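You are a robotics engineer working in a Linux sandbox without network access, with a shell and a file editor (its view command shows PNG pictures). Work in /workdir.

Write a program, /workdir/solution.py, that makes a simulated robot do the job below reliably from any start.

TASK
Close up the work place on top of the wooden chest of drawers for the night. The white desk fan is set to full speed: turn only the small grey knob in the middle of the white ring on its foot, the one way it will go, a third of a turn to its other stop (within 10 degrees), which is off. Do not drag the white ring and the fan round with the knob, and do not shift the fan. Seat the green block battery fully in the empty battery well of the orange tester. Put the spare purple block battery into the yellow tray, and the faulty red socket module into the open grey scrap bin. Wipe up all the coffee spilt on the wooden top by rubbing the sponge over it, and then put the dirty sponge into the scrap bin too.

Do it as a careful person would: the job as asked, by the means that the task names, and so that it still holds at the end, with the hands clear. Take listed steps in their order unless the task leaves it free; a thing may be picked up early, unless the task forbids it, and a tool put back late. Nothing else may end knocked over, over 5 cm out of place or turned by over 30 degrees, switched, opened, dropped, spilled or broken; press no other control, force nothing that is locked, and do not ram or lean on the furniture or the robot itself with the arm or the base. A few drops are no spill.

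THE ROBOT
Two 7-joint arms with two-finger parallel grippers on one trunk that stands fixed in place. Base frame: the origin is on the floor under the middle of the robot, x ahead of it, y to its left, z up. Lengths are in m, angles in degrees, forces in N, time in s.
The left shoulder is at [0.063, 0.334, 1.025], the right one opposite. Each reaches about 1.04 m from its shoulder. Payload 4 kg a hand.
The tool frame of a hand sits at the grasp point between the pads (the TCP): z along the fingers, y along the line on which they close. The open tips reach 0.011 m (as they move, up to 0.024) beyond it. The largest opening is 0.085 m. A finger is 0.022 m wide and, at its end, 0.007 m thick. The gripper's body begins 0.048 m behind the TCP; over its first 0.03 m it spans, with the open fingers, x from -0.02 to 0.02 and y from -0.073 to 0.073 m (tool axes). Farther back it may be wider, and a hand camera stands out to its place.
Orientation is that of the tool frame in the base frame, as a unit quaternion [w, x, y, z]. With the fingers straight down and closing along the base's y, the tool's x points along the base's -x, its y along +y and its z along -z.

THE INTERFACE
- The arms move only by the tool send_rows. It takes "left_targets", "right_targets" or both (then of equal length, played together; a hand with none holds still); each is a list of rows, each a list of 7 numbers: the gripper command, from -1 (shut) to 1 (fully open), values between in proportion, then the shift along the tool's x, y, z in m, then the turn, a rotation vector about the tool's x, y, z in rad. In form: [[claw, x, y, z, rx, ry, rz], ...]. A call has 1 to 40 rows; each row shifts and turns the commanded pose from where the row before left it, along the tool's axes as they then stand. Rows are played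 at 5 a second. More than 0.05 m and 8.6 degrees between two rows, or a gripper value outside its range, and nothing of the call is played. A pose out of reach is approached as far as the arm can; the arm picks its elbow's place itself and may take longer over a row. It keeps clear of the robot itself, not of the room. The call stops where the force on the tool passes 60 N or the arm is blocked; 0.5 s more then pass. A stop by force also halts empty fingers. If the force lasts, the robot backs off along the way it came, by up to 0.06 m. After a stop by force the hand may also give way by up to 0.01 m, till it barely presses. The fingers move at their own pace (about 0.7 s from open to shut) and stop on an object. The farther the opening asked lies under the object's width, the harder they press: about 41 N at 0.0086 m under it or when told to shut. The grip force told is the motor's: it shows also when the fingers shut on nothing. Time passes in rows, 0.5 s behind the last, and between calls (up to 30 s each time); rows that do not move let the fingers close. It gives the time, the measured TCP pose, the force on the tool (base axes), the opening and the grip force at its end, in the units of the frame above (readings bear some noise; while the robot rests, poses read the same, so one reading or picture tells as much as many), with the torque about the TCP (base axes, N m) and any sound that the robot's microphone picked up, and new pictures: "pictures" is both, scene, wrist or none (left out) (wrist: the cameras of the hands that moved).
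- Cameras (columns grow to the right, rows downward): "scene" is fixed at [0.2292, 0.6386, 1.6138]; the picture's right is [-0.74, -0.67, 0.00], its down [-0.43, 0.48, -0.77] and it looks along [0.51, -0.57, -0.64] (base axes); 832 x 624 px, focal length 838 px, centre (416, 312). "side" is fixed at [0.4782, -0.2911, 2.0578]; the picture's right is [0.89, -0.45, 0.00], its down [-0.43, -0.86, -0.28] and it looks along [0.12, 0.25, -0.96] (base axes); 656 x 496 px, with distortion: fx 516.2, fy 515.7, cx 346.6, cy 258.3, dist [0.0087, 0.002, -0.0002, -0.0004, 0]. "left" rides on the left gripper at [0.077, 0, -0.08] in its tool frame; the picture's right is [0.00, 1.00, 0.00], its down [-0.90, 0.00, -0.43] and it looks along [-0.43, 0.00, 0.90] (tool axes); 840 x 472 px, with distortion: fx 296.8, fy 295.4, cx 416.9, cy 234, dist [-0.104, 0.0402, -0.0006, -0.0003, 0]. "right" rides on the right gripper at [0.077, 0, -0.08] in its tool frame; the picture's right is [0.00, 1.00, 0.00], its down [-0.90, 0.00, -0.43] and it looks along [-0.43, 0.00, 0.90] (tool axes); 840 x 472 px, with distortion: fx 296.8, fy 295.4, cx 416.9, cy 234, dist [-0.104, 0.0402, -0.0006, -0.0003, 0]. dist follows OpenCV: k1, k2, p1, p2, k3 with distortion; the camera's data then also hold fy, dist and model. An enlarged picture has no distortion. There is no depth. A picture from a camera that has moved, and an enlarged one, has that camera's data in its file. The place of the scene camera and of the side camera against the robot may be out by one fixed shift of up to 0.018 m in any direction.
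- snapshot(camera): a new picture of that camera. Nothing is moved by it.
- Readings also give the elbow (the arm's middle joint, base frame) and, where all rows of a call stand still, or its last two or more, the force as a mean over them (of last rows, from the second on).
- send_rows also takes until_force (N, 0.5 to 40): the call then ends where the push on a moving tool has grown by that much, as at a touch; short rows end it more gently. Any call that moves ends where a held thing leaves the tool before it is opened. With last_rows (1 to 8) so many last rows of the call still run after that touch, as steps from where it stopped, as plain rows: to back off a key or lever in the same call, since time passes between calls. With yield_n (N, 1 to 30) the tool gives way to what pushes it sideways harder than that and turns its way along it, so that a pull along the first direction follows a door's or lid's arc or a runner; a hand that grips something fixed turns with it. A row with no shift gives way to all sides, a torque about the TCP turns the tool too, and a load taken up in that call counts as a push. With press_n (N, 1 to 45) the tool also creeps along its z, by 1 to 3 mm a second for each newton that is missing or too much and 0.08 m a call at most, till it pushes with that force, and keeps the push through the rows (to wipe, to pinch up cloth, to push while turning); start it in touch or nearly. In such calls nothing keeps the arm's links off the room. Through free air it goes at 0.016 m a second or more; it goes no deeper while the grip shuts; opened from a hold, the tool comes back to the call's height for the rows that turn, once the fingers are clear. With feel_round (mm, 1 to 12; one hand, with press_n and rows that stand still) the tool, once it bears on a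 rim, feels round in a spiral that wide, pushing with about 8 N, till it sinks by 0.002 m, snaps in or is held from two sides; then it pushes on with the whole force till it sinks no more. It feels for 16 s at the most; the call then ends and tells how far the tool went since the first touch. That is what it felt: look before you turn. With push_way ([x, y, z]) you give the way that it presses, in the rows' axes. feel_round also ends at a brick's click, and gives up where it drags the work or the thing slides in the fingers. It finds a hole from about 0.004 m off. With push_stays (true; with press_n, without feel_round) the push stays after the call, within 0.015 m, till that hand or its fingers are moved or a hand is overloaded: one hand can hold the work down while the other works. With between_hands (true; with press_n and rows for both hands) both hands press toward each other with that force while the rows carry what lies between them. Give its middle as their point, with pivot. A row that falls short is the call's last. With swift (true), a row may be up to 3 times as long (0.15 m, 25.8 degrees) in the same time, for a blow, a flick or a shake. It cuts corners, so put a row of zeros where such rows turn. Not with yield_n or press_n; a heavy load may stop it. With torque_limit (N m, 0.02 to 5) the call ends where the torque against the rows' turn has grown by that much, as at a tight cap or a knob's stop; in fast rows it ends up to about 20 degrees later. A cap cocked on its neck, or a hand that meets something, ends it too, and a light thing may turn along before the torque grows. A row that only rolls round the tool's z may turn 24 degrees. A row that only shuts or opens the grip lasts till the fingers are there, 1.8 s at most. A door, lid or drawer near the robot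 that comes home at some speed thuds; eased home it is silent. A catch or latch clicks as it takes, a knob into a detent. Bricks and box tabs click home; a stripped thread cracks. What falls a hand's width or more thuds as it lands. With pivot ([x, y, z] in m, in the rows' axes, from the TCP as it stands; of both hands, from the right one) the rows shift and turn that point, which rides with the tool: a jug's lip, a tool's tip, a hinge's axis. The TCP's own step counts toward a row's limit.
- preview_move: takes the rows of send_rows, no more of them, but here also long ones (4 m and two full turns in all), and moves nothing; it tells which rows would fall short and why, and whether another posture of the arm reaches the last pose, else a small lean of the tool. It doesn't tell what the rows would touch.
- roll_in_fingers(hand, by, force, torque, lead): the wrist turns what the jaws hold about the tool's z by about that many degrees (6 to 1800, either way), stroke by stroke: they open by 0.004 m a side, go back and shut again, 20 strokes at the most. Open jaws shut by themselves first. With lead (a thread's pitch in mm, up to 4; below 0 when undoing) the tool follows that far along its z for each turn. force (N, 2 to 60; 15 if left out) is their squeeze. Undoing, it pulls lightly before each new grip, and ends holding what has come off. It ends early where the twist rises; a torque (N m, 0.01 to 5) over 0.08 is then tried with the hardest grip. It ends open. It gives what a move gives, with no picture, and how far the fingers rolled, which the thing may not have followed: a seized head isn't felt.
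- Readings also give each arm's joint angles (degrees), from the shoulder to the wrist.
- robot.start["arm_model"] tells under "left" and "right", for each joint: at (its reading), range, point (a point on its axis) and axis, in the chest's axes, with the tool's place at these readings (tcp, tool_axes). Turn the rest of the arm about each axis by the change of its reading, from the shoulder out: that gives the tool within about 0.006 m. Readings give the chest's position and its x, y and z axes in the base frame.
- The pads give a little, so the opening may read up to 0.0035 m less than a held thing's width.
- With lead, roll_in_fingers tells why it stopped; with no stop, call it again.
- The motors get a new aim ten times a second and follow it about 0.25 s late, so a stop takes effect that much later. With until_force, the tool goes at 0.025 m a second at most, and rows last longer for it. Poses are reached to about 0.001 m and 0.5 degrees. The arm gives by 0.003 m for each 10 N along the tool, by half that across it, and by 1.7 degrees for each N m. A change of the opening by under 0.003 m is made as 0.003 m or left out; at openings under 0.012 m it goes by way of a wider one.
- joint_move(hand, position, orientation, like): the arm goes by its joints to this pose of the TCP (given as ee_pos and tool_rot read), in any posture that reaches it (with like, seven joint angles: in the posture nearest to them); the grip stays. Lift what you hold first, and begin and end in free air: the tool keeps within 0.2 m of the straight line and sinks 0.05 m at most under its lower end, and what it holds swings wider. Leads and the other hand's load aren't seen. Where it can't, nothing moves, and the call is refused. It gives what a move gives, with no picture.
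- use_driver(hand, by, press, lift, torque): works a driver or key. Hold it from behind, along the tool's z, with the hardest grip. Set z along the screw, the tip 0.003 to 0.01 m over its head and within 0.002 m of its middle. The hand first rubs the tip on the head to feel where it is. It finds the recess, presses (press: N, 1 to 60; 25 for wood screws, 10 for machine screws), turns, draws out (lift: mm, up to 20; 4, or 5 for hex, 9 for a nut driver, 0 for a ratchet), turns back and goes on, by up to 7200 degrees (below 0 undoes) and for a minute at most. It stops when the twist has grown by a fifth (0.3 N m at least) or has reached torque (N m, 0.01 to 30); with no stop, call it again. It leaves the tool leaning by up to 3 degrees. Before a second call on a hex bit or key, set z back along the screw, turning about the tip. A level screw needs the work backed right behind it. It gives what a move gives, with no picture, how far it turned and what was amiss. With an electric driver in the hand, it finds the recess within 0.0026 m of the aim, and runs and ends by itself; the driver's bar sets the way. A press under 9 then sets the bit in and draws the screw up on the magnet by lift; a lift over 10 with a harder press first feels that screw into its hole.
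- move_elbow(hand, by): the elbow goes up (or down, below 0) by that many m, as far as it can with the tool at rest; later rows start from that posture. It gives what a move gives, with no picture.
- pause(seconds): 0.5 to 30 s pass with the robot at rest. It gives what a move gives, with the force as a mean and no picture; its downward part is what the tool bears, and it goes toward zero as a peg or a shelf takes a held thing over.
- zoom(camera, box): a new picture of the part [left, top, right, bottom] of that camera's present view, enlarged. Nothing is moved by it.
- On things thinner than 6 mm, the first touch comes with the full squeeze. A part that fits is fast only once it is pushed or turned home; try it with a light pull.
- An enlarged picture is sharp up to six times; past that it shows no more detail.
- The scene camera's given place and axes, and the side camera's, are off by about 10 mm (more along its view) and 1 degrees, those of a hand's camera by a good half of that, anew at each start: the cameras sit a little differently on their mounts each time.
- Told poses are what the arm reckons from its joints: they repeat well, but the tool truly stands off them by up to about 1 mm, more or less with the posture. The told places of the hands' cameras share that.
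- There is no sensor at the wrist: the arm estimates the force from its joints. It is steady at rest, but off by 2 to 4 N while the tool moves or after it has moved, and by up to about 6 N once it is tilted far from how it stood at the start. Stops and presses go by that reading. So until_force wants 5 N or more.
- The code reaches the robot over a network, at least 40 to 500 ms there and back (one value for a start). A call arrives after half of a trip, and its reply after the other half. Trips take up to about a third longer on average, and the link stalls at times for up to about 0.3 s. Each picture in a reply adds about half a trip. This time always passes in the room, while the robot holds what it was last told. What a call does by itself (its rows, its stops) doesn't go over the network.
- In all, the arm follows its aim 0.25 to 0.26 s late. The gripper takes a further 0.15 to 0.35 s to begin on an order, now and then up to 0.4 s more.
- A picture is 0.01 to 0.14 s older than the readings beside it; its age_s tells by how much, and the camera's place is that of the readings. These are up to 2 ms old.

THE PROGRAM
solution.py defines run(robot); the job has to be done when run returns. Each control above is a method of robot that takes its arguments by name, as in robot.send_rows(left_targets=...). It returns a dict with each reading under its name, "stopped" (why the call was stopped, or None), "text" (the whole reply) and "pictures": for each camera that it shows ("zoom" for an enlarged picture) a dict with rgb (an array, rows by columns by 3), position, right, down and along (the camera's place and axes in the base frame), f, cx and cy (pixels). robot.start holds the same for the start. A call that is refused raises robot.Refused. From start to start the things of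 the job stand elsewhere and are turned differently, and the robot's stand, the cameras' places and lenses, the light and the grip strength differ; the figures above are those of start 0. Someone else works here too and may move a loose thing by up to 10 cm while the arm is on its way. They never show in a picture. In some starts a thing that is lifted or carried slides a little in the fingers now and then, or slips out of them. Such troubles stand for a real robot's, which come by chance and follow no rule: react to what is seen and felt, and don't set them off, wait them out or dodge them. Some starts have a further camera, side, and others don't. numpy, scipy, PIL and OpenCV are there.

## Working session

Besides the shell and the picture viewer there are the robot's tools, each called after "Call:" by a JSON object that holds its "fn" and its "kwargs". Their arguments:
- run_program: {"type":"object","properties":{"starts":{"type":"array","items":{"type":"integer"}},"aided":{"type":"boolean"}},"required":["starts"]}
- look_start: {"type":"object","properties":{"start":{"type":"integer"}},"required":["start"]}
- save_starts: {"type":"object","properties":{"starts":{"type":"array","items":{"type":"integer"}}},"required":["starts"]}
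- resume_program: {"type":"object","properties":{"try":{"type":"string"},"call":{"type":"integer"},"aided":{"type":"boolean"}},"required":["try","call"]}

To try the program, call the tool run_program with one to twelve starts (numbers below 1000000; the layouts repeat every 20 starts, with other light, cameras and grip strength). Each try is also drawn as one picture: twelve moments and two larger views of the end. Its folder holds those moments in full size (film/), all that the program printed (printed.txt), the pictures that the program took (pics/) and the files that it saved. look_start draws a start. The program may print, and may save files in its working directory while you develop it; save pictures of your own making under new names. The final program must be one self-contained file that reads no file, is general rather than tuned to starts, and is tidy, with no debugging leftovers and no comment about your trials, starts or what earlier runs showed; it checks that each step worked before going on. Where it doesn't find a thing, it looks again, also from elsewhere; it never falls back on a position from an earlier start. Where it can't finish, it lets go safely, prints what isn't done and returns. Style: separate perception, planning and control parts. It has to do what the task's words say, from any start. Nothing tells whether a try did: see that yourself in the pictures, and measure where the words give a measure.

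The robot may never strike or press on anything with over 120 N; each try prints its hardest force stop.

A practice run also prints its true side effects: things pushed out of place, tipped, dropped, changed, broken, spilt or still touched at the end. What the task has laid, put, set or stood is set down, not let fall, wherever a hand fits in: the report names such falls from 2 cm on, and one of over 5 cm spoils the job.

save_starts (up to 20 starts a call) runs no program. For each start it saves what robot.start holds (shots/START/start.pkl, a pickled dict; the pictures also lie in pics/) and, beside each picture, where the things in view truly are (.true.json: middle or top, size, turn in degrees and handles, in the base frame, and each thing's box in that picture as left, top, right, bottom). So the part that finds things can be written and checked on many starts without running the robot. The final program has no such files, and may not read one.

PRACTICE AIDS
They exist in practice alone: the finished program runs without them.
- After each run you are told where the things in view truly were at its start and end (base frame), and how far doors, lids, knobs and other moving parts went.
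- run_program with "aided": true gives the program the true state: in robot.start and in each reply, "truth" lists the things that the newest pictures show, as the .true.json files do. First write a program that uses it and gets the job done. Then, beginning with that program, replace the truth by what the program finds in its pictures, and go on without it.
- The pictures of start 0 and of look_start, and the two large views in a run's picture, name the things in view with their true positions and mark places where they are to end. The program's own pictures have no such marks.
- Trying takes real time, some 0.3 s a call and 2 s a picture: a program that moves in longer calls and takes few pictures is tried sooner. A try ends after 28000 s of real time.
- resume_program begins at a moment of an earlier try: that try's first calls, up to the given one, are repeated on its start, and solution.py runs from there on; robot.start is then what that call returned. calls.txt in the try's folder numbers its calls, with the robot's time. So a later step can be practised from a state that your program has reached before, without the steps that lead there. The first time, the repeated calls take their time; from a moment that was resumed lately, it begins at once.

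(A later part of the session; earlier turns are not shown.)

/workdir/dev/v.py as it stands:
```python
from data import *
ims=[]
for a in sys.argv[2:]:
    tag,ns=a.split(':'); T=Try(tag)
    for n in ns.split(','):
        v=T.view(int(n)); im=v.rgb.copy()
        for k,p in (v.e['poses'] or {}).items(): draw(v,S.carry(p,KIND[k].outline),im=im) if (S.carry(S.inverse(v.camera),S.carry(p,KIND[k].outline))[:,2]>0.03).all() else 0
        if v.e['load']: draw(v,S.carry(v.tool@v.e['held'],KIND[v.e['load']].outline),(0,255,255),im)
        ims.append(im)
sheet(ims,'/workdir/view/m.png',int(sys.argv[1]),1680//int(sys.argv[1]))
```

```bash
cd /workdir; cat src/c_planning.py
```

```text
# ======================================================================================
# Planning
# ======================================================================================

SIDES = ('right', 'left')
BIN_INSIDE = np.array([0.067, 0.097])
FINGER_ROOM, RELEASE_ROOM = 0.02, 0.011
HOVER = 0.07
CAMERA = np.array([0.077, 0.0, -0.08])
REGRASP_COST = 0.018
WELL_PUSH = 0.0055
DRAG_RISE = 0.015


@dataclass
class Solid:
    """A box or an upright cylinder that the hand keeps a margin from."""
    pose: np.ndarray
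    size: tuple
    margin: float
    cylinder: bool = False
    rounding: float = 0.0

    def distance(self, points):
        local = np.abs((points - self.pose[:3, 3].astype(np.float32)) @ self.pose[:3, :3].astype(np.float32))
        half = np.array(self.size, np.float32) / 2 - self.rounding
        if self.cylinder:
            beyond = [np.hypot(local[..., 0], local[..., 1]) - half[0], local[..., 2] - half[2]]
        else:
            beyond = [local[..., k] - half[k] for k in range(3)]
        outside = np.sqrt(sum(np.maximum(part, 0) ** 2 for part in beyond))
        return outside + np.minimum(np.max(beyond, axis=0), 0) - self.rounding - self.margin


def walls(pose, size, thickness, margin):
    long, wide, high = size
    return [Solid(pose @ frame(sign * (size[k] - thickness[k]) / 2 * axis), wall, margin)
            for k, (axis, wall) in enumerate([(X, (thickness[0], wide, high)), (Y, (long, thickness[1], high))])
            for sign in (-1, 1)]


@dataclass
class Scene:
    """What is known of the work place."""
    table: Table
    fan: np.ndarray = None
    poses: dict = field(default_factory=dict)
    clutter: list = field(default_factory=list)
    tray_contents: list = field(default_factory=list)
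    coffee: np.ndarray = field(default_factory=lambda: np.zeros((0, 3)))
    shunned: list = field(default_factory=list)

    def misgivings(self, tools):
        """The cost of tool poses that are like ones in which the hand has failed."""
        cost = np.zeros(tools.shape[:-2])
        for failed in self.shunned:
            gap = tools - failed
            cost += 0.02 * ((length(gap[..., :3, 3]) < 0.015) & (length(gap[..., :3, :3]).max(axis=-1) < 0.3))
        return cost

    def others(self, kind):
        return {other: pose for other, pose in self.poses.items() if other is not kind}

    def hulls(self):
        things = [hull_of(pose, kind.size) for kind, pose in self.poses.items()]
        return things + ([] if self.fan is None else fan_hulls(self.fan))

    def solids(self, without=()):
        table, middle = self.table, (self.table.low + self.table.high) / 2
        depth, width = table.high - table.low
        solids = [Solid(upright(table.high[0] + 0.1, middle[1], 1.0), (0.2, 3.0, 2.0), 0.0)]
        solids += [Solid(upright(middle[0], middle[1] + side * (width / 2 + 0.1), 1.0), (depth, 0.2, 2.0), 0.0)
                   for side in (-1, 1)]
        if 'table' not in without:
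            solids.append(Solid(upright(*middle, table.height - 0.3), (depth + 0.02, width, 0.6), 0.001))
        solids += [Solid(pose, size, 0.003) for pose, size in self.clutter]
        if self.fan is not None and 'fan' not in without:
            solids += self.fan_solids()
        for kind, pose in self.poses.items():
            if kind in without:
                continue
            if kind is BIN:
                solids += walls(pose, kind.size, (0.005, 0.016), 0.004)
            elif kind is TRAY:
                solids += walls(pose, kind.size, (0.003, 0.003), 0.002)
                solids.append(Solid(pose @ frame((0, 0, -0.007)), (0.12, 0.09, 0.002), 0.0))
                solids += [Solid(place, size, 0.001) for place, size in self.tray_contents]
            elif kind is TESTER:
                solids.append(Solid(pose, kind.size, 0.002, rounding=0.003))
                solids.append(Solid(pose @ frame((0, -0.018, 0.02)), (0.11, 0.03, 0.014), 0.003))
                solids.append(Solid(pose @ frame((0.012, 0.022, 0.02)), (0.018, 0.018, 0.012), 0.002))
            else:
                solids.append(Solid(pose, kind.size, 0.002))
        return solids

    def fan_solids(self):
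        def part(offset, diameter, height, margin, level=False, rounding=0.0):
            pose = self.fan @ frame(offset, spin(Y, 90.0 * level))
            return Solid(pose, (diameter, diameter, height), margin, True, rounding)
        return [part((KNOB_TO_FOOT, 0, 0.011), 2 * FOOT_RADIUS, 0.022, 0.002, rounding=0.008),
                part((0, 0, 0.03), 0.076, 0.06, 0.003),
                part((0.09, 0, 0.12), 0.06, 0.24, 0.005),
                part((0.033, 0, 0.265), 0.274, 0.1, 0.01, True, 0.04),
                part((0.13, 0, 0.265), 0.13, 0.14, 0.01, True, 0.02)]


def hand_spheres(opening):
    """The hand and wrist as spheres in the tool frame: x, y, z and radius."""
    half, tip = 500 * opening, 1000 * fingertip(opening)
    link = np.linspace((half + 26, tip - 49), (61, -62 - 0.66 * half), 4)
    finger = [((-7.5, 0, 7.5), [half + 3.5], tip - np.arange(3.5, 38, 6.5), 3.6),
              ((-4, 4), [half + 7], tip - np.arange(14, 40, 8), 7),
              ((-11, 0, 11), [half + 10], (tip - 46, tip - 58), 8),
              ((-6, 6), [half + 18], [tip - 44], 8)] + [((-7, 7), [y], [z], 8) for y, z in link]
    groups = finger + [(xs, -np.array(ys), zs, radius) for xs, ys, zs, radius in finger] + [
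        ([0], (-36, -12, 12, 36), (-68, -88), 21), ((-22, 22), (-14, 0, 14), [-86], 10),
        ((-20, 20), (-19, 19), (-96, -108), 12), ((-26, 26), [0], (-96, -108), 12),
        ([0], [0], (-125, -150, -180, -210), 40), ([0], [0], (-245, -280, -315), 50),
        ([-49], (-12, 0, 12), (-91, -103, -116), 8),
        ((72, 91), (-15, 0, 15), (-91, -109), 9), ([52], [0], [-116], 16),
        ((45, 63), (-30, 0, 30), [-153], 17)]
    return np.array([(*centre, radius) for *axes, radius in groups for centre in itertools.product(*axes)]) / 1000


def box_spheres(pose, size):
    radius = min(size) / 4
    axes = [np.linspace(radius - side / 2, side / 2 - radius, int(np.ceil(side / radius / 1.8))) for side in size]
    centres = carry(pose, list(itertools.product(*axes)))
    return np.column_stack([centres, np.full(len(centres), radius)])


def clearance(poses, spheres, solids, most=0.03):
    """For each pose, the least room between some spheres and the solids' margins."""
    least = np.full(len(poses), most)
    radii = spheres[:, 3].astype(np.float32)
    for first in range(0, len(poses), 400):
        centres = carry(poses[first:first + 400], spheres[:, :3]).astype(np.float32)
        middle = (centres.max(axis=0) + centres.min(axis=0)) / 2
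        spread = length(centres.max(axis=0) - middle) + radii
        for solid in solids:
            near = solid.distance(middle) - spread < most
            if near.any():
                room = (solid.distance(centres[:, near]) - radii[near]).min(axis=1)
                least[first:first + 400] = np.minimum(least[first:first + 400], room)
    return least


def joint_angles(side, poses):
    """The joint angles that give tool poses with the elbow at its highest."""
    elbow = elbow_offset(side, poses)
    upper, fore = elbow / UPPER_ARM, wrist_offset(side, poses) - elbow
    fore = fore / length(fore)[..., None]
    azimuth = heading(wrist_offset(side, poses))
    across = direction(azimuth + 90)
    wrist = np.stack([np.cross(across, fore), across, fore], -2) @ poses[..., :3, :3]
    sign = 1 if side == 'right' else -1
    return np.stack([sign * azimuth,
                     np.degrees(np.arctan2((upper * direction(azimuth)).sum(-1), upper[..., 2])),
                     np.zeros_like(azimuth),
                     np.degrees(np.arccos(np.clip((upper * fore).sum(-1), -1, 1))),
                     -sign * heading(wrist[..., 2]),
                     np.degrees(np.arccos(np.clip(wrist[..., 2, 2], -1, 1))),
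                     sign * heading(wrist[..., 2, :])], -1)


def strain(side, poses):
    """The cost of holding tool poses: infinite where the arm cannot or should not."""
    joints, span = joint_angles(side, poses), length(wrist_offset(side, poses))
    shoulder, roll, bend, twist = joints[..., 1], np.abs(joints[..., 4]), joints[..., 5], np.abs(joints[..., 6])
    wound = np.abs(winding(side, poses) - 180)
    possible = ((span < REACH) & (span > 0.3) & (shoulder > 9) & (bend < 108) & (roll < 105)
                & (twist < 158) & (wound < 160))
    cost = (0.1 * np.maximum(span - 0.7, 0) + 1e-4 * np.maximum(np.maximum(twist, wound) - 135, 0)
            + 1e-4 * np.maximum(roll - 60, 0) + 2e-4 * np.maximum(25 - bend, 0))
    return np.where(possible, cost, np.inf)


def tightness(room):
    return np.where(room < 0, np.inf, 0.8 * np.maximum(0.006 - room, 0))


# ---- Ways through the air ----

def within_reach(side, poses):
    """Draws poses toward the shoulder, at their height, as far as the arm's reach asks."""
    wrist = wrist_offset(side, poses)
    excess = length(wrist[..., :2]) - np.sqrt(np.maximum(REACH ** 2 - wrist[..., 2] ** 2, 0))
    return shifted(poses, -np.maximum(excess, 0)[..., None] * direction(heading(wrist)))


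def chain(side, waypoints, step, turn):
    return np.vstack([within_reach(side, interpolate(side, a, b, step, turn))
                      for a, b in zip(waypoints, waypoints[1:])])


def route(side, start, end, spheres, solids, beyond=-np.inf):
    """Waypoints from start to end that keep clear of the solids, as low and short as may be.

    The hand would rather stay beyond an x, so that what it holds stays over the top.
    """
    def raised(pose, height, front=np.inf):
        offset = max(height - pose[2, 3], 0) * Z + min(front - pose[0, 3], 0) * X
        return within_reach(side, shifted(pose, offset))

    def price(waypoints):
        path = chain(side, waypoints, 0.012, 4.0)
        room = clearance(path, spheres, solids)
        if room.min() < needed:
            return np.inf
        awkward = np.mean(~np.isfinite(strain(side, path)) | (path[:, 0, 3] < beyond))
        return length(np.diff(path[:, :3, 3], axis=0)).sum() + np.maximum(0.022 - room, 0).sum() * 4 + 0.3 * awkward

    needed = min(0.004, clearance(np.array([start, end]), spheres, solids).min() - 0.0005)
    low = min(start[2, 3], end[2, 3])
    options = [[start, end]] + [[start, raised(start, low + rise, front), raised(end, low + rise, front), end]
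                                for rise in (0.03, 0.06, 0.1, 0.15) for front in (np.inf, 0.62)]
    random = np.random.default_rng(0)
    for _ in range(8):
        prices = [price(waypoints) for waypoints in options]
        if min(prices) < np.inf:
            return options[int(np.argmin(prices))]
        options = [[start] + [within_reach(side, shifted(pose, random.uniform((-0.18, -0.15, 0), (0.03, 0.15, 0.2))))
                              for pose in (start, end)] + [end] for _ in range(15)]
    raise Trouble('no clear way for the hand')


def vantage(side, points, scene, now, spheres, sees, away_from, beyond):
    """A tool pose from which the hand's camera shows many of some points.

    sees tells which points of the tool frame the camera shows. Gives the cost and the pose, or None.
    """
    target = (points.min(axis=0) + points.max(axis=0)) / 2
    azimuth = heading(target - SHOULDER[side])
    yaw, lean, slant, way, far = np.array(list(itertools.product(
        range(40, 321, 35), (0, 20, 40), (0.1, 0.4, 0.8), range(0, 360, 45), (0.22, 0.3)))).T
    eyes = target + far[:, None] * (Z + slant[:, None] * direction(way))
    poses = tool_pose(eyes, azimuth + yaw, lean, azimuth) @ frame(-CAMERA)
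    cost = (strain(side, poses) + 0.006 * slant ** 2 + 0.02 * far + 0.02 * (poses[:, 0, 3] < beyond)
            + 0.01 * length(poses[:, :3, 3] - now[:3, 3]) + 3e-5 * np.abs(winding(side, poses) - winding(side, now)))
    for other in away_from:
        cost += 0.4 * np.maximum(0.1 - length(eyes - other), 0)
    shown = sees(carry(inverse(poses), points))
    best = np.argsort(cost - 0.06 * shown.mean(axis=1))[:200]
    solids = scene.solids()
    best = best[np.isfinite(cost[best]) & (clearance(poses[best], spheres, solids) > 0.015)]
    lines = np.linspace(eyes[best, None], points + 0.008 * Z, 30)[8:].astype(np.float32)
    for solid in solids:
        shown[best] &= solid.distance(lines).min(axis=0) > 0
    best = best[shown[best].any(axis=1)]
    cost -= 0.06 * shown.mean(axis=1)
    return min(((cost[k], poses[k]) for k in best), key=lambda option: option[0], default=None)


# ---- Taking things and letting them go ----

@dataclass
class Grasp:
    """A way to hold a thing: its pose in the tool frame, and its width between the pads."""
    held: np.ndarray
    width: float
    cost: float
    side: str = None
    skew: float = 0.0
    room: float = FINGER_ROOM

    def tool(self, pose):
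        """Where the hand takes a thing; closing turns the thing by the skew."""
        return turned(pose, self.skew) @ inverse(self.held)

    def made(self, tool, pose):
        """The grasp that comes about where the fingers close on a thing and centre it."""
        return replace(self, held=frame((inverse(tool) @ pose)[:3, 3] * (1, 0, 1), self.held[:3, :3]))


@dataclass
class Release:
    """Where the hand lets go, and where it comes from and goes back to."""
    pose: np.ndarray
    entry: np.ndarray
    cost: float
    fall: float = 0.0


@dataclass
class Transfer:
    grasp: Grasp
    release: Release
    goal: object

    @property
    def cost(self):
        return self.grasp.cost + self.release.cost

    @property
    def place(self):
        return self.release.pose @ self.grasp.held


def grip_opening(kind, width):
    """The opening at which a thing of some width is held; foam that is squeezed hard would cling."""
    return 0.87 * width if kind is SPONGE else width


def grasps_of(kind, pose, gaps=(0.004,), pitches=(0, 15, 30, 45, 60), shares=(0, 0.5, 1)):
    """Grasps on a resting thing; the fingertips stay a gap above its underside."""
    size, up = np.array(kind.size), np.abs(pose[2, :3]).argmax()
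    pad = np.array(list(itertools.product(np.arange(-0.01, 0.011, 0.002), [0], -np.arange(0.001, 0.036, 0.002))))
    grasps = []
    for closing, along in itertools.permutations(set(range(3)) - {up}):
        width, slack = size[closing], size[along] / 2 - 0.009
        if width > 0.065:
            continue
        tip = fingertip(grip_opening(kind, width))
        for sign, gap, pitch, share in itertools.product(
                (-1, 1), gaps, {s * p for p in pitches for s in (-1, 1)},
                {s * p for p in shares for s in (-1, 1)} if slack > 0.008 else [0]):
            across = sign * pose[:3, closing]
            rotation = np.column_stack([np.cross(across, -Z), across, -Z]) @ spin(Y, pitch)
            rise = gap + 0.011 * abs(rotation[2, 0]) - 0.006 * rotation[2, 2] - size[up] / 2
            point = pose[:3, 3] + share * slack * pose[:3, along] + rise * Z
            held = inverse(frame(point - (tip - 0.006) * rotation[:, 2], rotation)) @ pose
< truncated lines 324-497 >
....cost if releases[k] else np.inf):
                        releases[k] = Release(tools[n], entries[n], costs[n], falls[n])
                    seeds += [(costs[m] + grasps[k].cost, m) for m in np.argsort(costs)[:2]]
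                chosen = stances[list(dict.fromkeys(m for _, m in sorted(seeds)))[:24]]
                noise = random.normal(0, scatter, (30, len(chosen), 5)) * (0.01, 0.02, 15, 5, 12)
                stances = np.vstack([chosen, *(chosen + noise)])
        return releases

    @staticmethod
    def lower(side, stances, spheres, solids, container):
        """How deep the hand gets in each stance: x and y in the bin, yaw, lean and its heading."""
        tools = tool_pose(carry(container, np.pad(stances[:, :2], ((0, 0), (0, 1)))), *stances[:, 2:].T)
        usable = np.isfinite(strain(side, shifted(tools, -0.03 * Z)))
        stances, tools = stances[usable], shifted(tools[usable], 0.1 * Z)
        moving, steps = np.arange(len(tools)), np.zeros(len(tools))
        for _ in range(14):
            room = clearance(tools[moving], spheres, solids, 0.04)
            moving, room = moving[room > 0.0005], room[room > 0.0005]
            tools[moving, 2, 3] -= np.maximum(room, 0.002)
            steps[moving] += 1
        effort = np.where(steps > 0, strain(side, tools), np.inf)
        return stances[np.isfinite(effort)], tools[np.isfinite(effort)], effort[np.isfinite(effort)]

    def let_go(self, side, deepest, grasp, container):
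        """For each stance: the poses to let go in and to come from, the cost, and how far the thing sinks.

        Where it would sink far, the hand uses up its margin from the rim.
        """
        floor, rim = container[2, 3] - BIN.size[2] / 2 + BIN_FLOOR, container[2, 3] + BIN.size[2] / 2
        lowest = hull_of(deepest @ grasp.held, self.kind.size)[..., 2:].min(axis=1)
        tools = shifted(deepest, np.maximum(floor + 0.002 - lowest, 0) * Z)
        entries = within_reach(side, shifted(deepest, (rim + 0.02 - lowest) * Z))
        corners, way = hull_of(tools @ grasp.held, self.kind.size), (entries - tools)[:, None, :3, 3]
        at_rim = corners + np.maximum(rim - corners[..., 2:], 0) / np.maximum(way[..., 2:], 1e-3) * way
        room = (BIN_INSIDE - np.abs(carry(inverse(container), np.hstack([corners, at_rim]))[..., :2])).min(axis=(1, 2))
        fall = corners[..., 2].mean(axis=1) - floor - min(self.kind.size) / 2
        cost = tightness(room - 0.002) + 0.5 * fall + 1.5 * np.maximum(fall - 0.015, 0)
        cost[length(wrist_offset(side, tools)) > REACH] = np.inf
        further = np.clip((fall - 0.028) / 2, 0, 0.005)
        return shifted(tools, -further[:, None] * Z), entries, cost, fall - further


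class ForWiping(Goal):
    """The sponge is taken by its middle, so that it can be pressed flat on the top."""

    def grasps(self, pose):
        return grasps_of(self.kind, pose, (0.009,), (0, 12, 24), (0,)) if abs(pose[2, 0]) < 0.1 else []

    def releases(self, side, grasps, pose, scene):
        releases, wet = [], scene.coffee[::4]
        for grasp in grasps:
            strokes, left = plan_strokes(side, grasp, pose, wet, scene, 0.014)
            cost = 0.1 * left / len(wet) + 0.002 * len(strokes)
            releases.append(Release(strokes[0][0], shifted(strokes[0][0], 0.03 * Z), cost) if strokes else None)
        return releases


def plan_strokes(side, grasp, pose, wet, scene, step=0.007):
    """Straight strokes (pairs of tool poses) that rub over wet points; also how many stay wet."""
    table, solids = scene.table, scene.solids([SPONGE, 'table'])
    spheres = np.vstack([hand_spheres(grip_opening(SPONGE, grasp.width)), box_spheres(grasp.held, SPONGE.size)])
    stance = spin(Z, -heading(pose[:, 0])) @ pose[:3, :3]
    half = np.abs(stance) @ SPONGE.size / 2
    rubbing = half[:2] * (0.8, 0.63)
    lanes = []
    for yaw in range(0, 360, 30):
        axes = spin(Z, yaw)
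        local = wet @ axes
        us, vs = (np.arange(local[:, k].min() - 0.03, local[:, k].max() + 0.031, step) for k in (0, 1))
        cells = np.stack(np.meshgrid(us, vs, [table.height + half[2]], indexing='ij'), -1)[:, :, 0]
        tools = frame(cells @ axes.T, axes @ stance) @ inverse(grasp.held)
        free = np.isfinite(strain(side, shifted(tools, 0.03 * Z).reshape(-1, 4, 4))).reshape(cells.shape[:2])
        free &= (cells @ axes.T)[..., 0] > table.low[0] + 0.025
        free[free] = clearance(shifted(tools[free], -0.003 * Z), spheres, solids, 0.008) > 0.005
        for way in (0, 1):
            for row in range(free.shape[1 - way]):
                line = np.take(free, row, axis=1 - way)
                edges = np.flatnonzero(np.diff(np.pad(line, 1).astype(int))).reshape(-1, 2)
                for first, last in edges[np.diff(edges)[:, 0] * step > 0.025]:
                    run = np.take(cells, row, axis=1 - way)[first:last]
                    offset = np.abs(local[:, :2] - np.clip(local, run[0], run[-1])[:, :2])
                    lanes.append(((offset < rubbing).all(axis=1), local[:, way], run[:, way],
                                  np.take(tools, row, axis=1 - way)[first:last], rubbing[way], offset[:, 1 - way]))
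    strokes, left = [], np.ones(len(wet), bool)
    while lanes and left.any() and len(strokes) < 8:
        def worth(lane):
            turning = abs(winding(side, lane[3][0]) - winding(side, strokes[-1][0])) if strokes else 0.0
            gained = (1 - 4 * lane[5])[lane[0] & left].sum()
            return gained * (1 - turning / 400) * (1 - min(30 * strain(side, lane[3][0]), 0.5))
        covered, position, run, tools, span, _ = max(
            sorted(lanes, key=lambda lane: -(lane[0] & left).sum())[:150], key=worth)
        if not (covered & left).any():
            break
        ends = position[covered & left].min() - 1.2 * span, position[covered & left].max() + 1.2 * span
        first, last = (np.abs(run - end).argmin() for end in ends)
        strokes.append((tools[first], tools[last]))
        left &= ~covered
    return strokes, left.sum()


def ways_to_take(kind, pose, grasps, scene):
    """The grasps that either hand can make on a resting thing, the cheapest first.

    Only where there is none does the hand open less, or come askew.
    """
    ways = []
    for skew, narrow in itertools.product((0, 12, 24), (False, True)) if grasps else ():
        tried = [replace(grasp, room=0.009, cost=grasp.cost + 0.006) for grasp in grasps] if narrow else grasps
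        for side, turn in itertools.product(SIDES, {-skew, skew}):
            costs = take_costs(side, kind, turned(pose, turn)[None], tried, scene)[0] + 0.001 * skew
            ways += [replace(grasp, cost=cost, side=side, skew=turn)
                     for grasp, cost in zip(tried, costs) if cost < np.inf]
        if ways:
            break
    return sorted(ways, key=lambda grasp: grasp.cost)


def transfers(goal, grasps, pose, scene):
    """How each of some grasps brings a thing to a goal, the cheapest first."""
    found = []
    for side in SIDES:
        own = [grasp for grasp in grasps if grasp.side == side]
        found += [Transfer(grasp, release, goal)
                  for grasp, release in zip(own, goal.releases(side, own, pose, scene) if own else ()) if release]
    return sorted(found, key=lambda transfer: transfer.cost)


def free_places(kind, near, scene):
    """Poses in which a thing lies flat on the top with room around it, and dry."""
    table, solids = scene.table, scene.solids([kind, 'table'])
    xs, ys = table.low[0] + np.arange(0.06, 0.27, 0.035), np.arange(table.low[1] + 0.2, table.high[1] - 0.2, 0.035)
    spots = lying(kind, frame(), xs, ys, table.height, [0.0])
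    room = clearance(spots, np.array([[0, 0, 0, kind.size[0] / 2]]), solids, 0.05)
    if len(scene.coffee):
        apart = length(spots[:, None, :2, 3] - scene.coffee[::3, :2]).min(axis=1)
        room = np.minimum(room, 4 * (apart - kind.size[0] / 2 - 0.005))
    order = np.argsort(-np.minimum(room, 0.04) + 0.03 * length(spots[:, :3, 3] - near))
    chosen = []
    for k in order[room[order] > 0.008]:
        if all(length(spots[k, :3, 3] - other[:3, 3]) > 0.06 for other in chosen):
            chosen.append(spots[k])
    places = [spot @ upright(0, 0, 0, yaw) for spot in chosen[:8] for yaw in range(0, 360, 20)]
    return np.array(places).reshape(-1, 4, 4)


def set_downs(kind, rested, scene, grasps):
    """Transfers that lay a thing on a free spot, on the face on which it rested."""
    places = free_places(kind, rested[:3, 3], scene)
    rise = np.abs(rested[2, :3]) @ kind.size / 2 - kind.size[2] / 2
    return transfers(OntoTable(kind, places @ frame(rise * Z, rested[:3, :3]), 0.0), grasps, rested, scene)


def plan_set_down(kind, rested, scene, grasp):
    found = set_downs(kind, rested, scene, [grasp])
    if not found:
        raise Trouble(f'no place was found to lay the {kind.name} down')
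    return found[0]


def plan_transfer(goal, pose, scene, regrasp_cost=REGRASP_COST, holding=None):
    """Brings a thing to its goal, or first to a free spot where it can be taken better.

    pose tells how the thing rests, or rested before it was taken with the grasp in holding.
    """
    def options(grasps):
        return [replace(holding, cost=0.0)] if holding else ways_to_take(kind, pose, grasps, scene)

    kind = goal.kind
    direct = transfers(goal, options(goal.grasps(pose)), pose, scene)[:1]
    if direct and direct[0].cost < regrasp_cost:
        return direct[0]
    flat = pose if abs(pose[2, 2]) > 0.9 else upright(*pose[:3, 3])
    suitable = [replace(grasp, side=side) for grasp in goal.grasps(flat) for side in SIDES]
    ideal = transfers(goal, suitable, flat, scene)[:12]
    places = free_places(kind, pose[:3, 3], scene) @ frame(rotation=spin(X, 180.0 * (flat[2, 2] < 0)))
    staged = []
    if ideal and len(places):
        onward = np.min([take_costs(way.grasp.side, kind, places, [way.grasp], scene)[:, 0]
                         + way.release.cost for way in ideal], axis=0)
        grasps = grasps_of(kind, pose, (0.004, 0.008))
        if flat is not pose:
            places = toppling(kind, np.vstack([places, places @ frame(rotation=spin(X, 180.0))]), pose)
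            onward = np.concatenate([onward, onward + REGRASP_COST])
            grasps = [grasp for grasp in grasps if (places @ inverse(grasp.held))[:, 2, 2].min() < -0.75]
        staged = transfers(OntoTable(kind, places, onward + regrasp_cost), options(grasps)[:40], pose, scene)
    found = direct + staged or set_downs(kind, pose, scene, options(grasps_of(kind, pose))[:10])
    return min(found, key=lambda transfer: transfer.cost, default=None)


# ---- Touching and turning ----

def plan_touches(points, scene):
    """The hand, and its poses, whose shut fingertips touch two points with one edge."""
    options, spheres = [], hand_spheres(0.0)
    for side, half_turn, pitch in itertools.product(SIDES, (0, 180), (-16, -8, 8, 16)):
        rotation = spin(Z, heading(points[1] - points[0]) + half_turn) @ FINGERS_DOWN @ spin(Y, pitch)
        edge = rotation @ (-0.011 * np.sign(rotation[2, 0]), 0.0, fingertip(0.0))
        tools = frame(points - edge, rotation)
        raised = shifted(tools, 0.022 * Z)
        cost = np.maximum(strain(side, tools), strain(side, raised)).max() + 2e-4 * abs(pitch)
        room = clearance(shifted(tools, 0.005 * Z), spheres, scene.solids([GREEN]))
        options.append((cost + tightness(room).max(), side, tools))
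    cost, side, tools = min(options, key=lambda option: option[0])
    if cost == np.inf:
        raise Trouble('the battery in the well cannot be reached')
    return side, tools


def open_spots(kind, pose, scene):
    """Shifts along the top that bring a thing into the open, with their costs."""
    shifts = np.vstack([distance * direction(np.arange(0, 360, 20)) for distance in (0.04, 0.07, 0.1, 0.14, 0.18)])
    paths = shifted(pose, np.linspace(0, shifts, 10))
    room = clearance(paths.reshape(-1, 4, 4), box_spheres(frame(), kind.size), scene.solids([kind, 'table']), 0.04)
    room = room.reshape(paths.shape[:2])
    free = (room.min(axis=0) > min(room[0, 0], 0.005) - 0.001) & scene.table.holds(paths[-1, :, :3, 3], 0.05)
    if not free.any():
        return []
    grasps = grasps_of(kind, pose, shares=(0,))
    takeable = np.isfinite(np.hstack([take_costs(side, kind, paths[-1, free], grasps, scene) for side in SIDES]))
    costs = 0.1 * length(shifts[free]) - 0.2 * room[-1, free] - 0.02 * np.minimum(takeable.mean(axis=1), 0.4)
    return [(shift, cost) for shift, cost, ways in zip(shifts[free], costs, takeable) if ways.any()]


def plan_drag(kind, pose, scene):
    """The hand, and its first and last pose, whose shut fingertips draw a thing by its top into the open."""
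    spheres, solids, spots = hand_spheres(0.0), scene.solids([kind]), open_spots(kind, pose, scene)
    tips = box_corners((-0.011, -0.007, fingertip(0.0)), (0.011, 0.007, fingertip(0.0)))
    top = pose[:3, 3] + np.abs(pose[2, :3]) @ kind.size / 2 * Z
    yaw, lean, toward = np.array(list(itertools.product(range(20, 341, 20), range(10, 71, 10), range(-45, 46, 15)))).T
    options = []
    for side in SIDES:
        azimuth = heading(top - SHOULDER[side])
        tools = tool_pose(np.zeros(3), azimuth + yaw, lean, azimuth + toward)
        corners = carry(tools, tips)
        weights = np.exp(-corners[..., 2:] / 0.001)
        tools = shifted(tools, top - (weights * corners).sum(axis=1) / weights.sum(axis=1))
        costs = 1e-4 * lean + scene.misgivings(tools) + np.max(
            [strain(side, shifted(tools, rise * Z)) for rise in (0.0, DRAG_RISE)], axis=0)
        for rise in (-0.002, DRAG_RISE):
            alive = np.isfinite(costs)
            costs[alive] += tightness(clearance(shifted(tools[alive], rise * Z), spheres, solids, 0.006))
        for k, (shift, cost) in itertools.product(np.argsort(costs)[:min(np.isfinite(costs).sum(), 12)], spots):
            path = shifted(tools[k], np.linspace(0, shift, 10))
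            cost += costs[k] + (strain(side, path) + tightness(clearance(path, spheres, solids, 0.006))).max()
            options += [(cost, side, path[0], path[-1])] if cost < np.inf else []
    return min(options, key=lambda option: option[0])[1:] if options else None


def at_knob(centre, way, back=0.0):
    """The tool pose, almost level and under the fan's head, in which the pads lie beside the knob."""
    return backed(tool_pose(centre + 0.017 * Z, way + 180, 68, way), 0.012 + back)


def round_knob(start, centre, way, back=0.0):
    """Poses that swing the hand round the knob's axis till it points a way."""
    now = heading(start[:, 2])
    ways = now + np.linspace(0, wrap(way - now), int(abs(wrap(way - now)) / 3) + 2)[1:]
    poses = np.array([at_knob(centre, step, back) for step in ways])
    return shifted(poses, np.linspace(start[:3, 3] - at_knob(centre, now, back)[:3, 3], np.zeros(3), len(ways) + 1)[1:])
```

```bash
cd /workdir; python3 dev/v.py 2 046_start122:120,128,131,144,148,151 2>&1 | tail -3; ls runs/046_start122/pics | grep png | sed -n '30,60p' | tr '\n' ' '
```

```text
094_zoom.png 106_right.png 107_zoom.png 108_right.png 112_right.png 124_right.png 129_right.png 132_right.png 134_right.png 142_right.png 147_right.png 151_right.png 152_right.png 156_right.png 159_right.png 174_left.png 179_left.png 182_left.png 186_left.png 190_left.png 194_left.png 199_left.png 204_left.png 208_left.png 211_left.png 217_right.png 222_left.png 227_left.png 232_left.png 236_left.png 239_left.png 
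```

View /workdir/view/m.png

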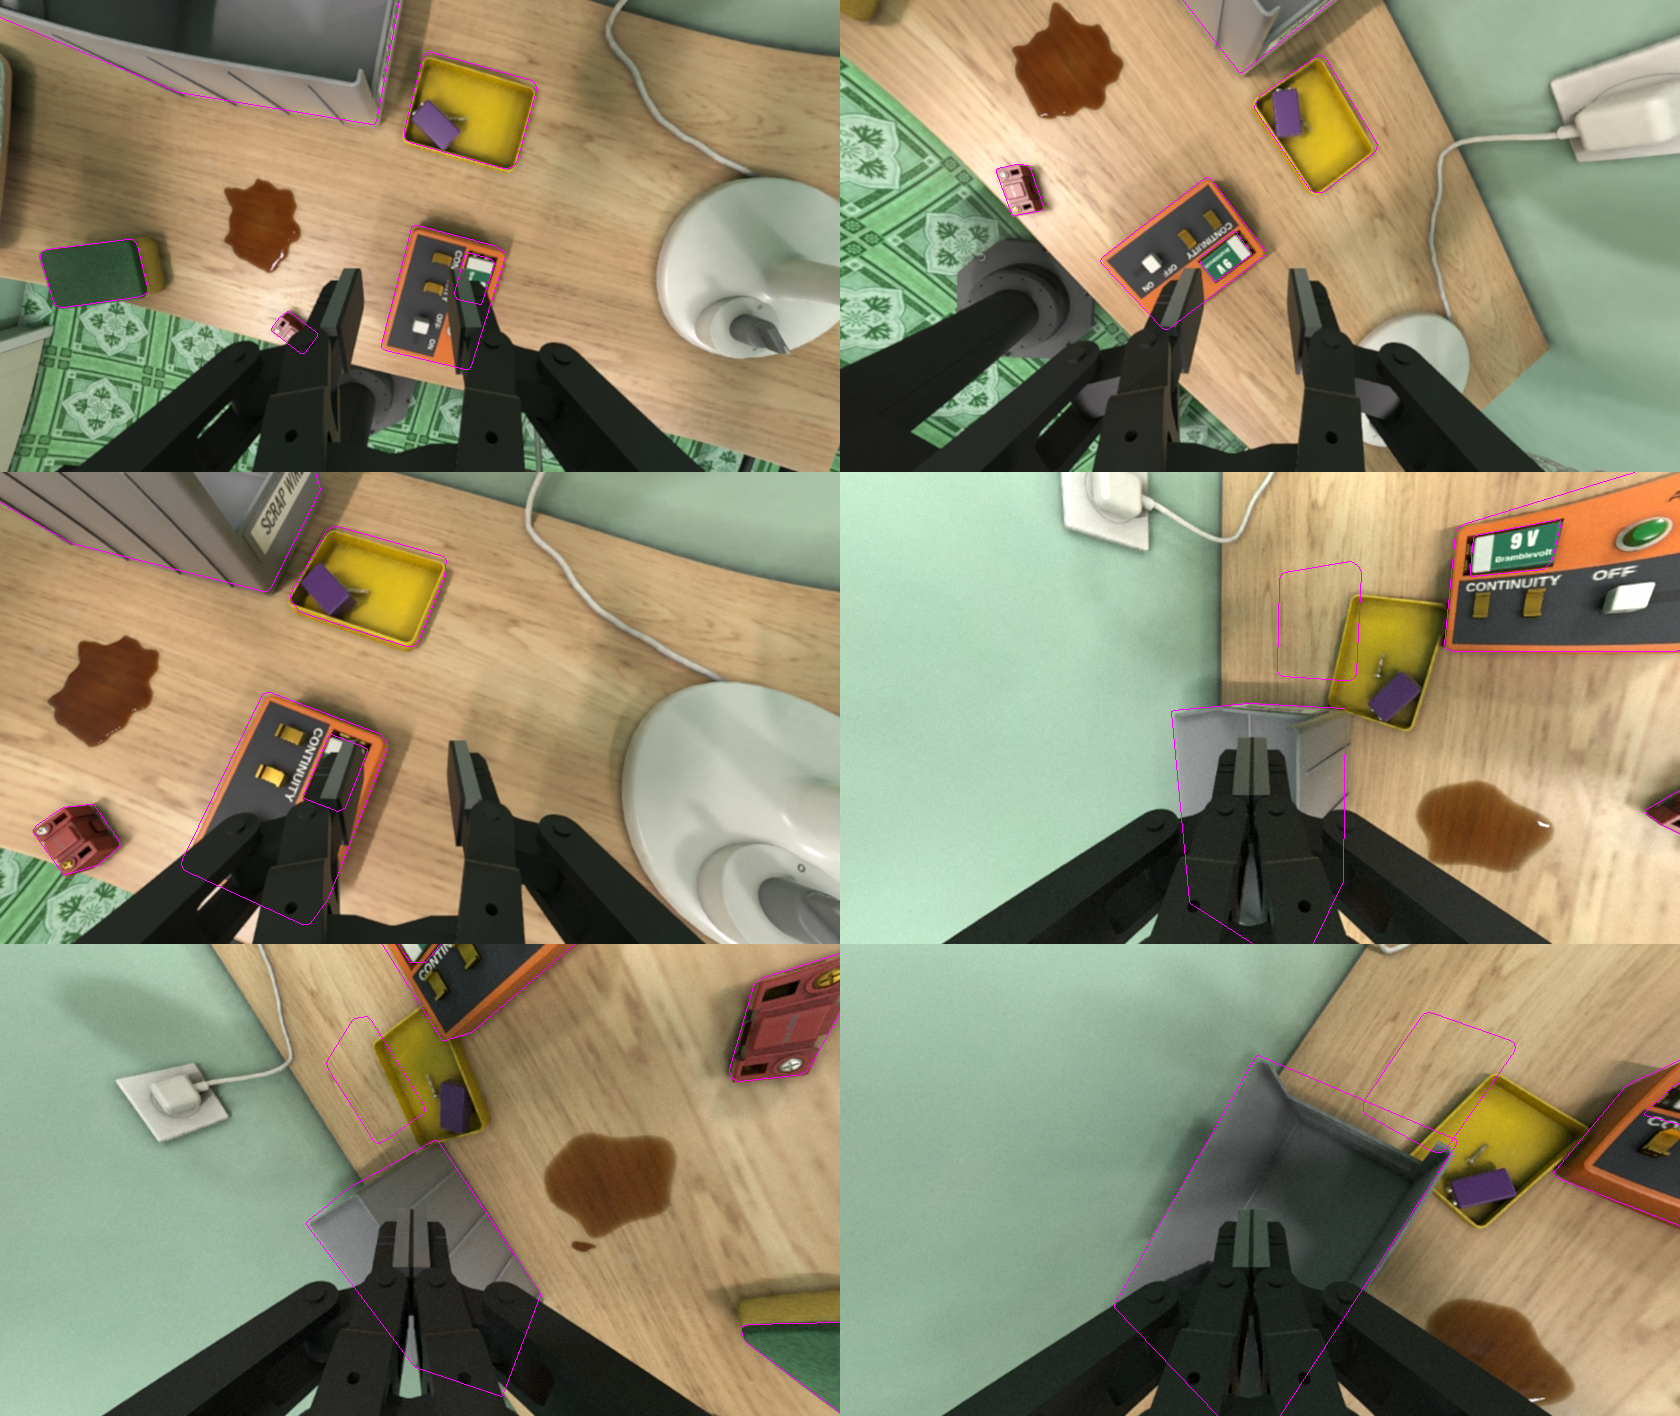

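```bash
cd /workdir; grep -n "def within" -A8 src/a_geometry.py src/b*.py | head -40; grep -n "^TRAY\|^PURPLE\|^BIN \|^MODULE\|^GREEN\|^TESTER\|^SPONGE" -A2 src/b*.py | cut -c1-170; grep -n "def locate" -A48 src/b2_things.py; grep -n "def relocate" -A32 src/b2_things.py
```

```text
src/a_geometry.py:128:def within(pose, size, points, margin=0.0):
src/a_geometry.py-129-    """Which points lie over the footprint of a box."""
src/a_geometry.py-130-    return (np.abs(carry(inverse(pose), points)[..., :2]) < np.array(size[:2]) / 2 + margin).all(axis=-1)
src/a_geometry.py-131-
src/a_geometry.py-132-
src/a_geometry.py-133-def circle(radius, height, count=24):
src/a_geometry.py-134-    return radius * direction(np.arange(count) * 360.0 / count) + height * Z
src/a_geometry.py-135-
src/a_geometry.py-136-
src/b2_things.py:71:GREEN = Kind('green battery', BATTERY_SIZE, with_label(is_blue_green), BATTERY_BODY)
src/b2_things.py:72:PURPLE = Kind('purple battery', BATTERY_SIZE, with_label(is_purple), BATTERY_BODY)
src/b2_things.py:73:MODULE = Kind('red module', (0.045, 0.022, 0.019), is_red,
src/b2_things.py-74-              slab((-0.0225, -0.011, -0.0095), (0.0225, 0.011, 0.007), 0.003))
src/b2_things.py:75:SPONGE = Kind('sponge', (0.09, 0.06, 0.032), is_green,
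src/b2_things.py-76-              slab((-0.0463, -0.0315, 0.009), (0.0463, 0.0315, 0.016), 0.008), 0.004)
src/b2_things.py-77-OVERTURNED = {MODULE: replace(MODULE, colour=with_plate),
--
src/b2_things.py:80:TRAY = Kind('tray', (0.12, 0.09, 0.016), is_yellow,
src/b2_things.py-81-            slab((-0.06, -0.045, -0.008), (0.06, 0.045, 0.008), 0.008), 0.004)
src/b2_things.py:82:TESTER = Kind('tester', (0.13, 0.096, 0.035), with_panel,
src/b2_things.py-83-              slab((-0.065, -0.048, -0.0175), (0.065, 0.048, 0.0175), 0.005), 0.004)
src/b2_things.py:84:BIN = Kind('scrap bin', (0.15, 0.235, 0.125), is_grey,
src/b2_things.py-85-           np.vstack([slab((-0.075, -0.1175, 0.06), (0.075, 0.1175, 0.0625), 0.002),
src/b2_things.py-86-                      slab((-0.069, -0.111, -0.06), (0.069, 0.111, 0.0), 0.004)]), 0.008)
--
src/b2_things.py:88:TRAY_FLOOR, BIN_FLOOR, WELL_FLOOR = 0.003, 0.003, 0.02
src/b2_things.py-89-WELL = frame((-0.031, 0.025, 0.011))
src/b2_things.py-90-WELL_RIM = rectangle((-0.0567, 0.0103), (-0.0053, 0.0397), 0.0175)
356:def locate(kind, views, table, others, tumbled=False):
357-    """Finds a thing on the top; others holds the poses of the other things."""
358-    sights = sights_of(kind, views, table, others)
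359-    grid = table.grid(kind.size[2] / 2 + kind.outline[:, 2].mean(), 0.003)
360-    span = np.sqrt(kind.size[0] * kind.size[1])
361-    score = votes([sight[0] for sight in sights], [sight[1] for sight in sights], grid)
362-    spots = peaks(cv2.GaussianBlur(score, (0, 0), span / 4 / 0.003), grid, 0.25, span)
363-    faces = [spin(X, 180.0 * (kind in OVERTURNED.values()))]
364-    if tumbled and kind is not SPONGE:
365-        faces += [spin(X, 90.0), spin(Y, 90.0)]
366-    results = []
367-    for spot in spots:
368-        clear = unblocked(sights, spot, others)
369-        for face, level in itertools.product(faces, levels_under(spot, table, {} if kind in CONTAINERS else others)):
370-            guesses = [resting(kind, spot, level, spin(Z, yaw) @ face) for yaw in (0, 45, 90, 135)]
371-            pose, misfit = refine(kind, clear, guesses)
372-            hollow = max(hollowness(kind, pose, clear) - (0.0 if kind is BIN else 0.35), 0.0)
373-            results.append((pose, misfit + 0.01 * hollow + 0.0004 * (face is not faces[0])))
374-    pose, misfit = min(results, key=lambda result: result[1], default=(None, np.inf))
375-    if misfit < kind.tolerance:
376-        return sharpen(kind, tell_ends(kind, pose, views), views)
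377-    return locate(OVERTURNED[kind], views, table, others, True) if tumbled and kind in OVERTURNED else None
378-
379-
380-def relocate(kind, views, table, others, pose):
381-    """The pose of a thing that still lies about as expected, or else None."""
382-    kind = OVERTURNED.get(kind, kind) if pose[2, 2] < 0.9 else kind
383-    sights = unblocked(sights_of(kind, views, table, others), pose[:3, 3], others)
384-    found, misfit = refine(kind, sights, [pose], (0.008, 0.005))
385-    say('   relocate', kind.name, round(misfit * 1000, 1), delta(found, pose))
386-    if misfit > kind.tolerance or differ(found, pose, 0.012, 15.0):
387-        return None
388-    return pose if kind is BIN else sharpen(kind, tell_ends(kind, found, views) if kind is GREEN else found, views)
389-
390-
391-def lies_in_bin(kind, view, pose):
392-    """Whether a view shows a thing's colour low down in the bin."""
393-    half = np.array(BIN.size) / 2
394-    opening, bottom = (view.region(carry(pose, box_corners((*-half[:2], low), (*half[:2], high))))
395-                       for low, high in ((half[2], half[2]), (-half[2], 0.0)))
396-    coloured = is_red(view) & (view.sat > 0.4) & (view.val > 0.1) if kind is MODULE else is_sponge(view)
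397-    pixels = cv2.erode((opening & bottom & coloured & (view.open > 0)).astype(np.uint8), np.ones((3, 3))).sum()
398-    area = pixels * (length(pose[:3, 3] - half[2] * Z - view.eye) / view.focal[0]) ** 2
399-    say('   in bin', kind.name, round(area / (kind.size[1] * kind.size[2]), 2))
400-    return area > 0.25 * kind.size[1] * kind.size[2]
401-
402-
403-def sponge_rides_along(before, after, resting):
404-    """Whether the sponge has come up with the hand: it looks too large, or keeps its place in two views."""
380:def relocate(kind, views, table, others, pose):
381-    """The pose of a thing that still lies about as expected, or else None."""
382-    kind = OVERTURNED.get(kind, kind) if pose[2, 2] < 0.9 else kind
383-    sights = unblocked(sights_of(kind, views, table, others), pose[:3, 3], others)
384-    found, misfit = refine(kind, sights, [pose], (0.008, 0.005))
385-    say('   relocate', kind.name, round(misfit * 1000, 1), delta(found, pose))
386-    if misfit > kind.tolerance or differ(found, pose, 0.012, 15.0):
387-        return None
388-    return pose if kind is BIN else sharpen(kind, tell_ends(kind, found, views) if kind is GREEN else found, views)
389-
390-
391-def lies_in_bin(kind, view, pose):
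392-    """Whether a view shows a thing's colour low down in the bin."""
393-    half = np.array(BIN.size) / 2
394-    opening, bottom = (view.region(carry(pose, box_corners((*-half[:2], low), (*half[:2], high))))
395-                       for low, high in ((half[2], half[2]), (-half[2], 0.0)))
396-    coloured = is_red(view) & (view.sat > 0.4) & (view.val > 0.1) if kind is MODULE else is_sponge(view)
397-    pixels = cv2.erode((opening & bottom & coloured & (view.open > 0)).astype(np.uint8), np.ones((3, 3))).sum()
398-    area = pixels * (length(pose[:3, 3] - half[2] * Z - view.eye) / view.focal[0]) ** 2
399-    say('   in bin', kind.name, round(area / (kind.size[1] * kind.size[2]), 2))
400-    return area > 0.25 * kind.size[1] * kind.size[2]
401-
402-
403-def sponge_rides_along(before, after, resting):
404-    """Whether the sponge has come up with the hand: it looks too large, or keeps its place in two views."""
405-    by_fingers = before.region(carry(before.tool, box_corners((-0.06, -0.045, 0.015), (0.06, 0.045, 0.05))))
406-    pixels = (is_sponge(after) & by_fingers & (after.open > 0)).sum()
407-    area = pixels * (length(resting - after.eye) / after.focal[0]) ** 2
408-    points = resting + level_grid(0.0, 0.002, ((-0.16, 0.16), (-0.16, 0.16)))
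409-    shown = before.shows(points) & after.shows(points) & (before.sample(by_fingers.astype(np.uint8), points) > 0)
410-    first, second = (gaussian_filter(np.log((view.colour[..., 1] + 10) / (view.colour[..., 2] + 10)), 2.0)
411-                     for view in (before, after))
412-    riding, staying = (np.square(before.sample(first, points) - view.sample(second, points))[shown].sum()
```

```bash
cd /workdir; sed -n '322,420p' src/c_planning.py
```

```text
            point = pose[:3, 3] + share * slack * pose[:3, along] + rise * Z
            held = inverse(frame(point - (tip - 0.006) * rotation[:, 2], rotation)) @ pose
            touching = (np.abs(carry(inverse(held), pad + tip * Z)) < size / 2).all(axis=1).sum() * 4e-6
            deepest = carry(held, box_corners(-size / 2, size / 2))[:, 2].min()
            if touching > 0.9e-4 and deepest > -0.04 and rotation[2, 0] > -0.55:
                cost = (0.005 * (pitch / 60) ** 2 + 0.003 * abs(share) + 0.008 * (width > size[along])
                        + 0.006 * max(-rotation[2, 0], 0))
                grasps.append(Grasp(held, width, cost + 20 * max(2.4e-4 - touching, 0),
                                    room=0.014 if kind is SPONGE else FINGER_ROOM))
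    return sorted(grasps, key=lambda grasp: grasp.cost)


def lift_off(side, tool, spheres, solids):
    """The way out of a grasp: back along the fingers, and more upward if they lie flat or that is clearer."""
    back = np.array([*(-tool[:2, 2] * min(-2 * tool[2, 2], 1.0)), max(-tool[2, 2], 0.5)])
    ends = within_reach(side, shifted(tool, 0.03 * np.linspace(back, Z, 3)))
    return max(ends, key=lambda end: clearance(interpolate(side, tool, end, 0.008), spheres, solids, 0.002).min())


def working_spheres(kind, width, room):
    """The hand opened some room wider than a thing, and its tips once they have closed on it."""
    closed = hand_spheres(grip_opening(kind, width))
    return np.vstack([hand_spheres(min(width + room, FULL_OPENING)), closed[closed[:, 2] > closed[:, 2].max() - 0.008]])


def take_costs(side, kind, poses, grasps, scene):
    """The cost of each grasp (columns) on a thing at each of some poses (rows)."""
    tools = poses[:, None] @ inverse(np.array([grasp.held for grasp in grasps]))
    flat, solids = tools.reshape(-1, 4, 4), scene.solids([kind])
    cost = np.maximum(strain(side, flat), strain(side, backed(flat, 0.03))).reshape(tools.shape[:2])
    cost[~np.isfinite(strain(side, within_reach(side, backed(flat, HOVER)))).reshape(cost.shape)] = np.inf
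    widths = np.array([grasp.width for grasp in grasps])
    for width in set(widths):
        spheres = working_spheres(kind, width, grasps[0].room)
        for back in (0.0, 0.015, 0.035, HOVER):
            alive = np.isfinite(cost) & (widths == width)
            cost[alive] += tightness(clearance(backed(tools[alive], back), spheres, solids, 0.006)) / (1 + 99 * back)
    return cost + scene.misgivings(tools) + [grasp.cost for grasp in grasps]


def flat_releases(goal, side, grasps, places, place_costs, scene, rise):
    """For each grasp, the best of some places to lay the thing down in, coming from above."""
    releases, solids = [], scene.solids([goal.kind])
    for grasp in grasps:
        tools = places @ inverse(grasp.held)
        effort = np.maximum(strain(side, tools), strain(side, shifted(tools, rise * Z)))
        cost = place_costs + scene.misgivings(tools) + effort
        best = np.argsort(cost)[:40]
        best = best[np.isfinite(cost[best])]
        spheres = working_spheres(goal.kind, grasp.width, goal.room)
        for share in (0.0, 0.4, 1.0):
            cost[best] += tightness(clearance(shifted(tools[best], share * rise * Z), spheres, solids, 0.006)) / 2
            best = best[np.isfinite(cost[best])]
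        k = best[cost[best].argmin()] if len(best) else None
        releases.append(None if k is None else Release(tools[k], shifted(tools[k], rise * Z), cost[k]))
    return releases


def lying(kind, pose, xs, ys, level, yaws):
    """Poses of a thing that rests on the same face as in another pose."""
    x, y, yaw = (values.ravel() for values in np.meshgrid(xs, ys, yaws))
    rise = np.abs(pose[2, :3]) @ kind.size / 2
    return frame(np.column_stack([x, y, np.full(len(x), level + rise)]), spin(Z, yaw) @ pose[:3, :3])


def toppling(kind, places, pose):
    """Poses on an edge, between a pose and some flat places, from which a thing falls onto these."""
    tilted = places @ frame(rotation=spin(np.cross(pose[2, :3], places[:, 2, :3]), 40.0))
    return shifted(tilted, (np.abs(tilted[:, 2:3, :3]) @ kind.size - kind.size[2]) / 2 * Z)


def settled(kind, pose):
    """The pose in which a thing comes to rest that is let go on an edge."""
    axis = np.abs(pose[2, :3]).argmax()
    rotation = Rotation.align_vectors([Z], [np.sign(pose[2, axis]) * pose[:3, axis]])[0].as_matrix() @ pose[:3, :3]
    return frame(pose[:3, 3] + (kind.size[axis] - np.abs(pose[2, :3]) @ kind.size) / 2 * Z, rotation)


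class Goal:
    """Where a thing is to go: the grasps that suit it, and how it is let go there."""
    container, stand_off = None, 0.06

    def __init__(self, kind):
        self.kind = kind

    @property
    def room(self):
        """How much wider than the thing the fingers open; foam that leans on a pad would catch on its tip."""
        return RELEASE_ROOM if self.kind is not SPONGE else 0.025 if self.container else 0.016

    def leeway(self, release):
        """How far above its release the hand may let go if it meets something on the way."""
        return 0.014

    def grasps(self, pose):
        return grasps_of(self.kind, pose)

    def releases(self, side, grasps, pose, scene):
        """For each grasp, the best way to let go, or None."""
```

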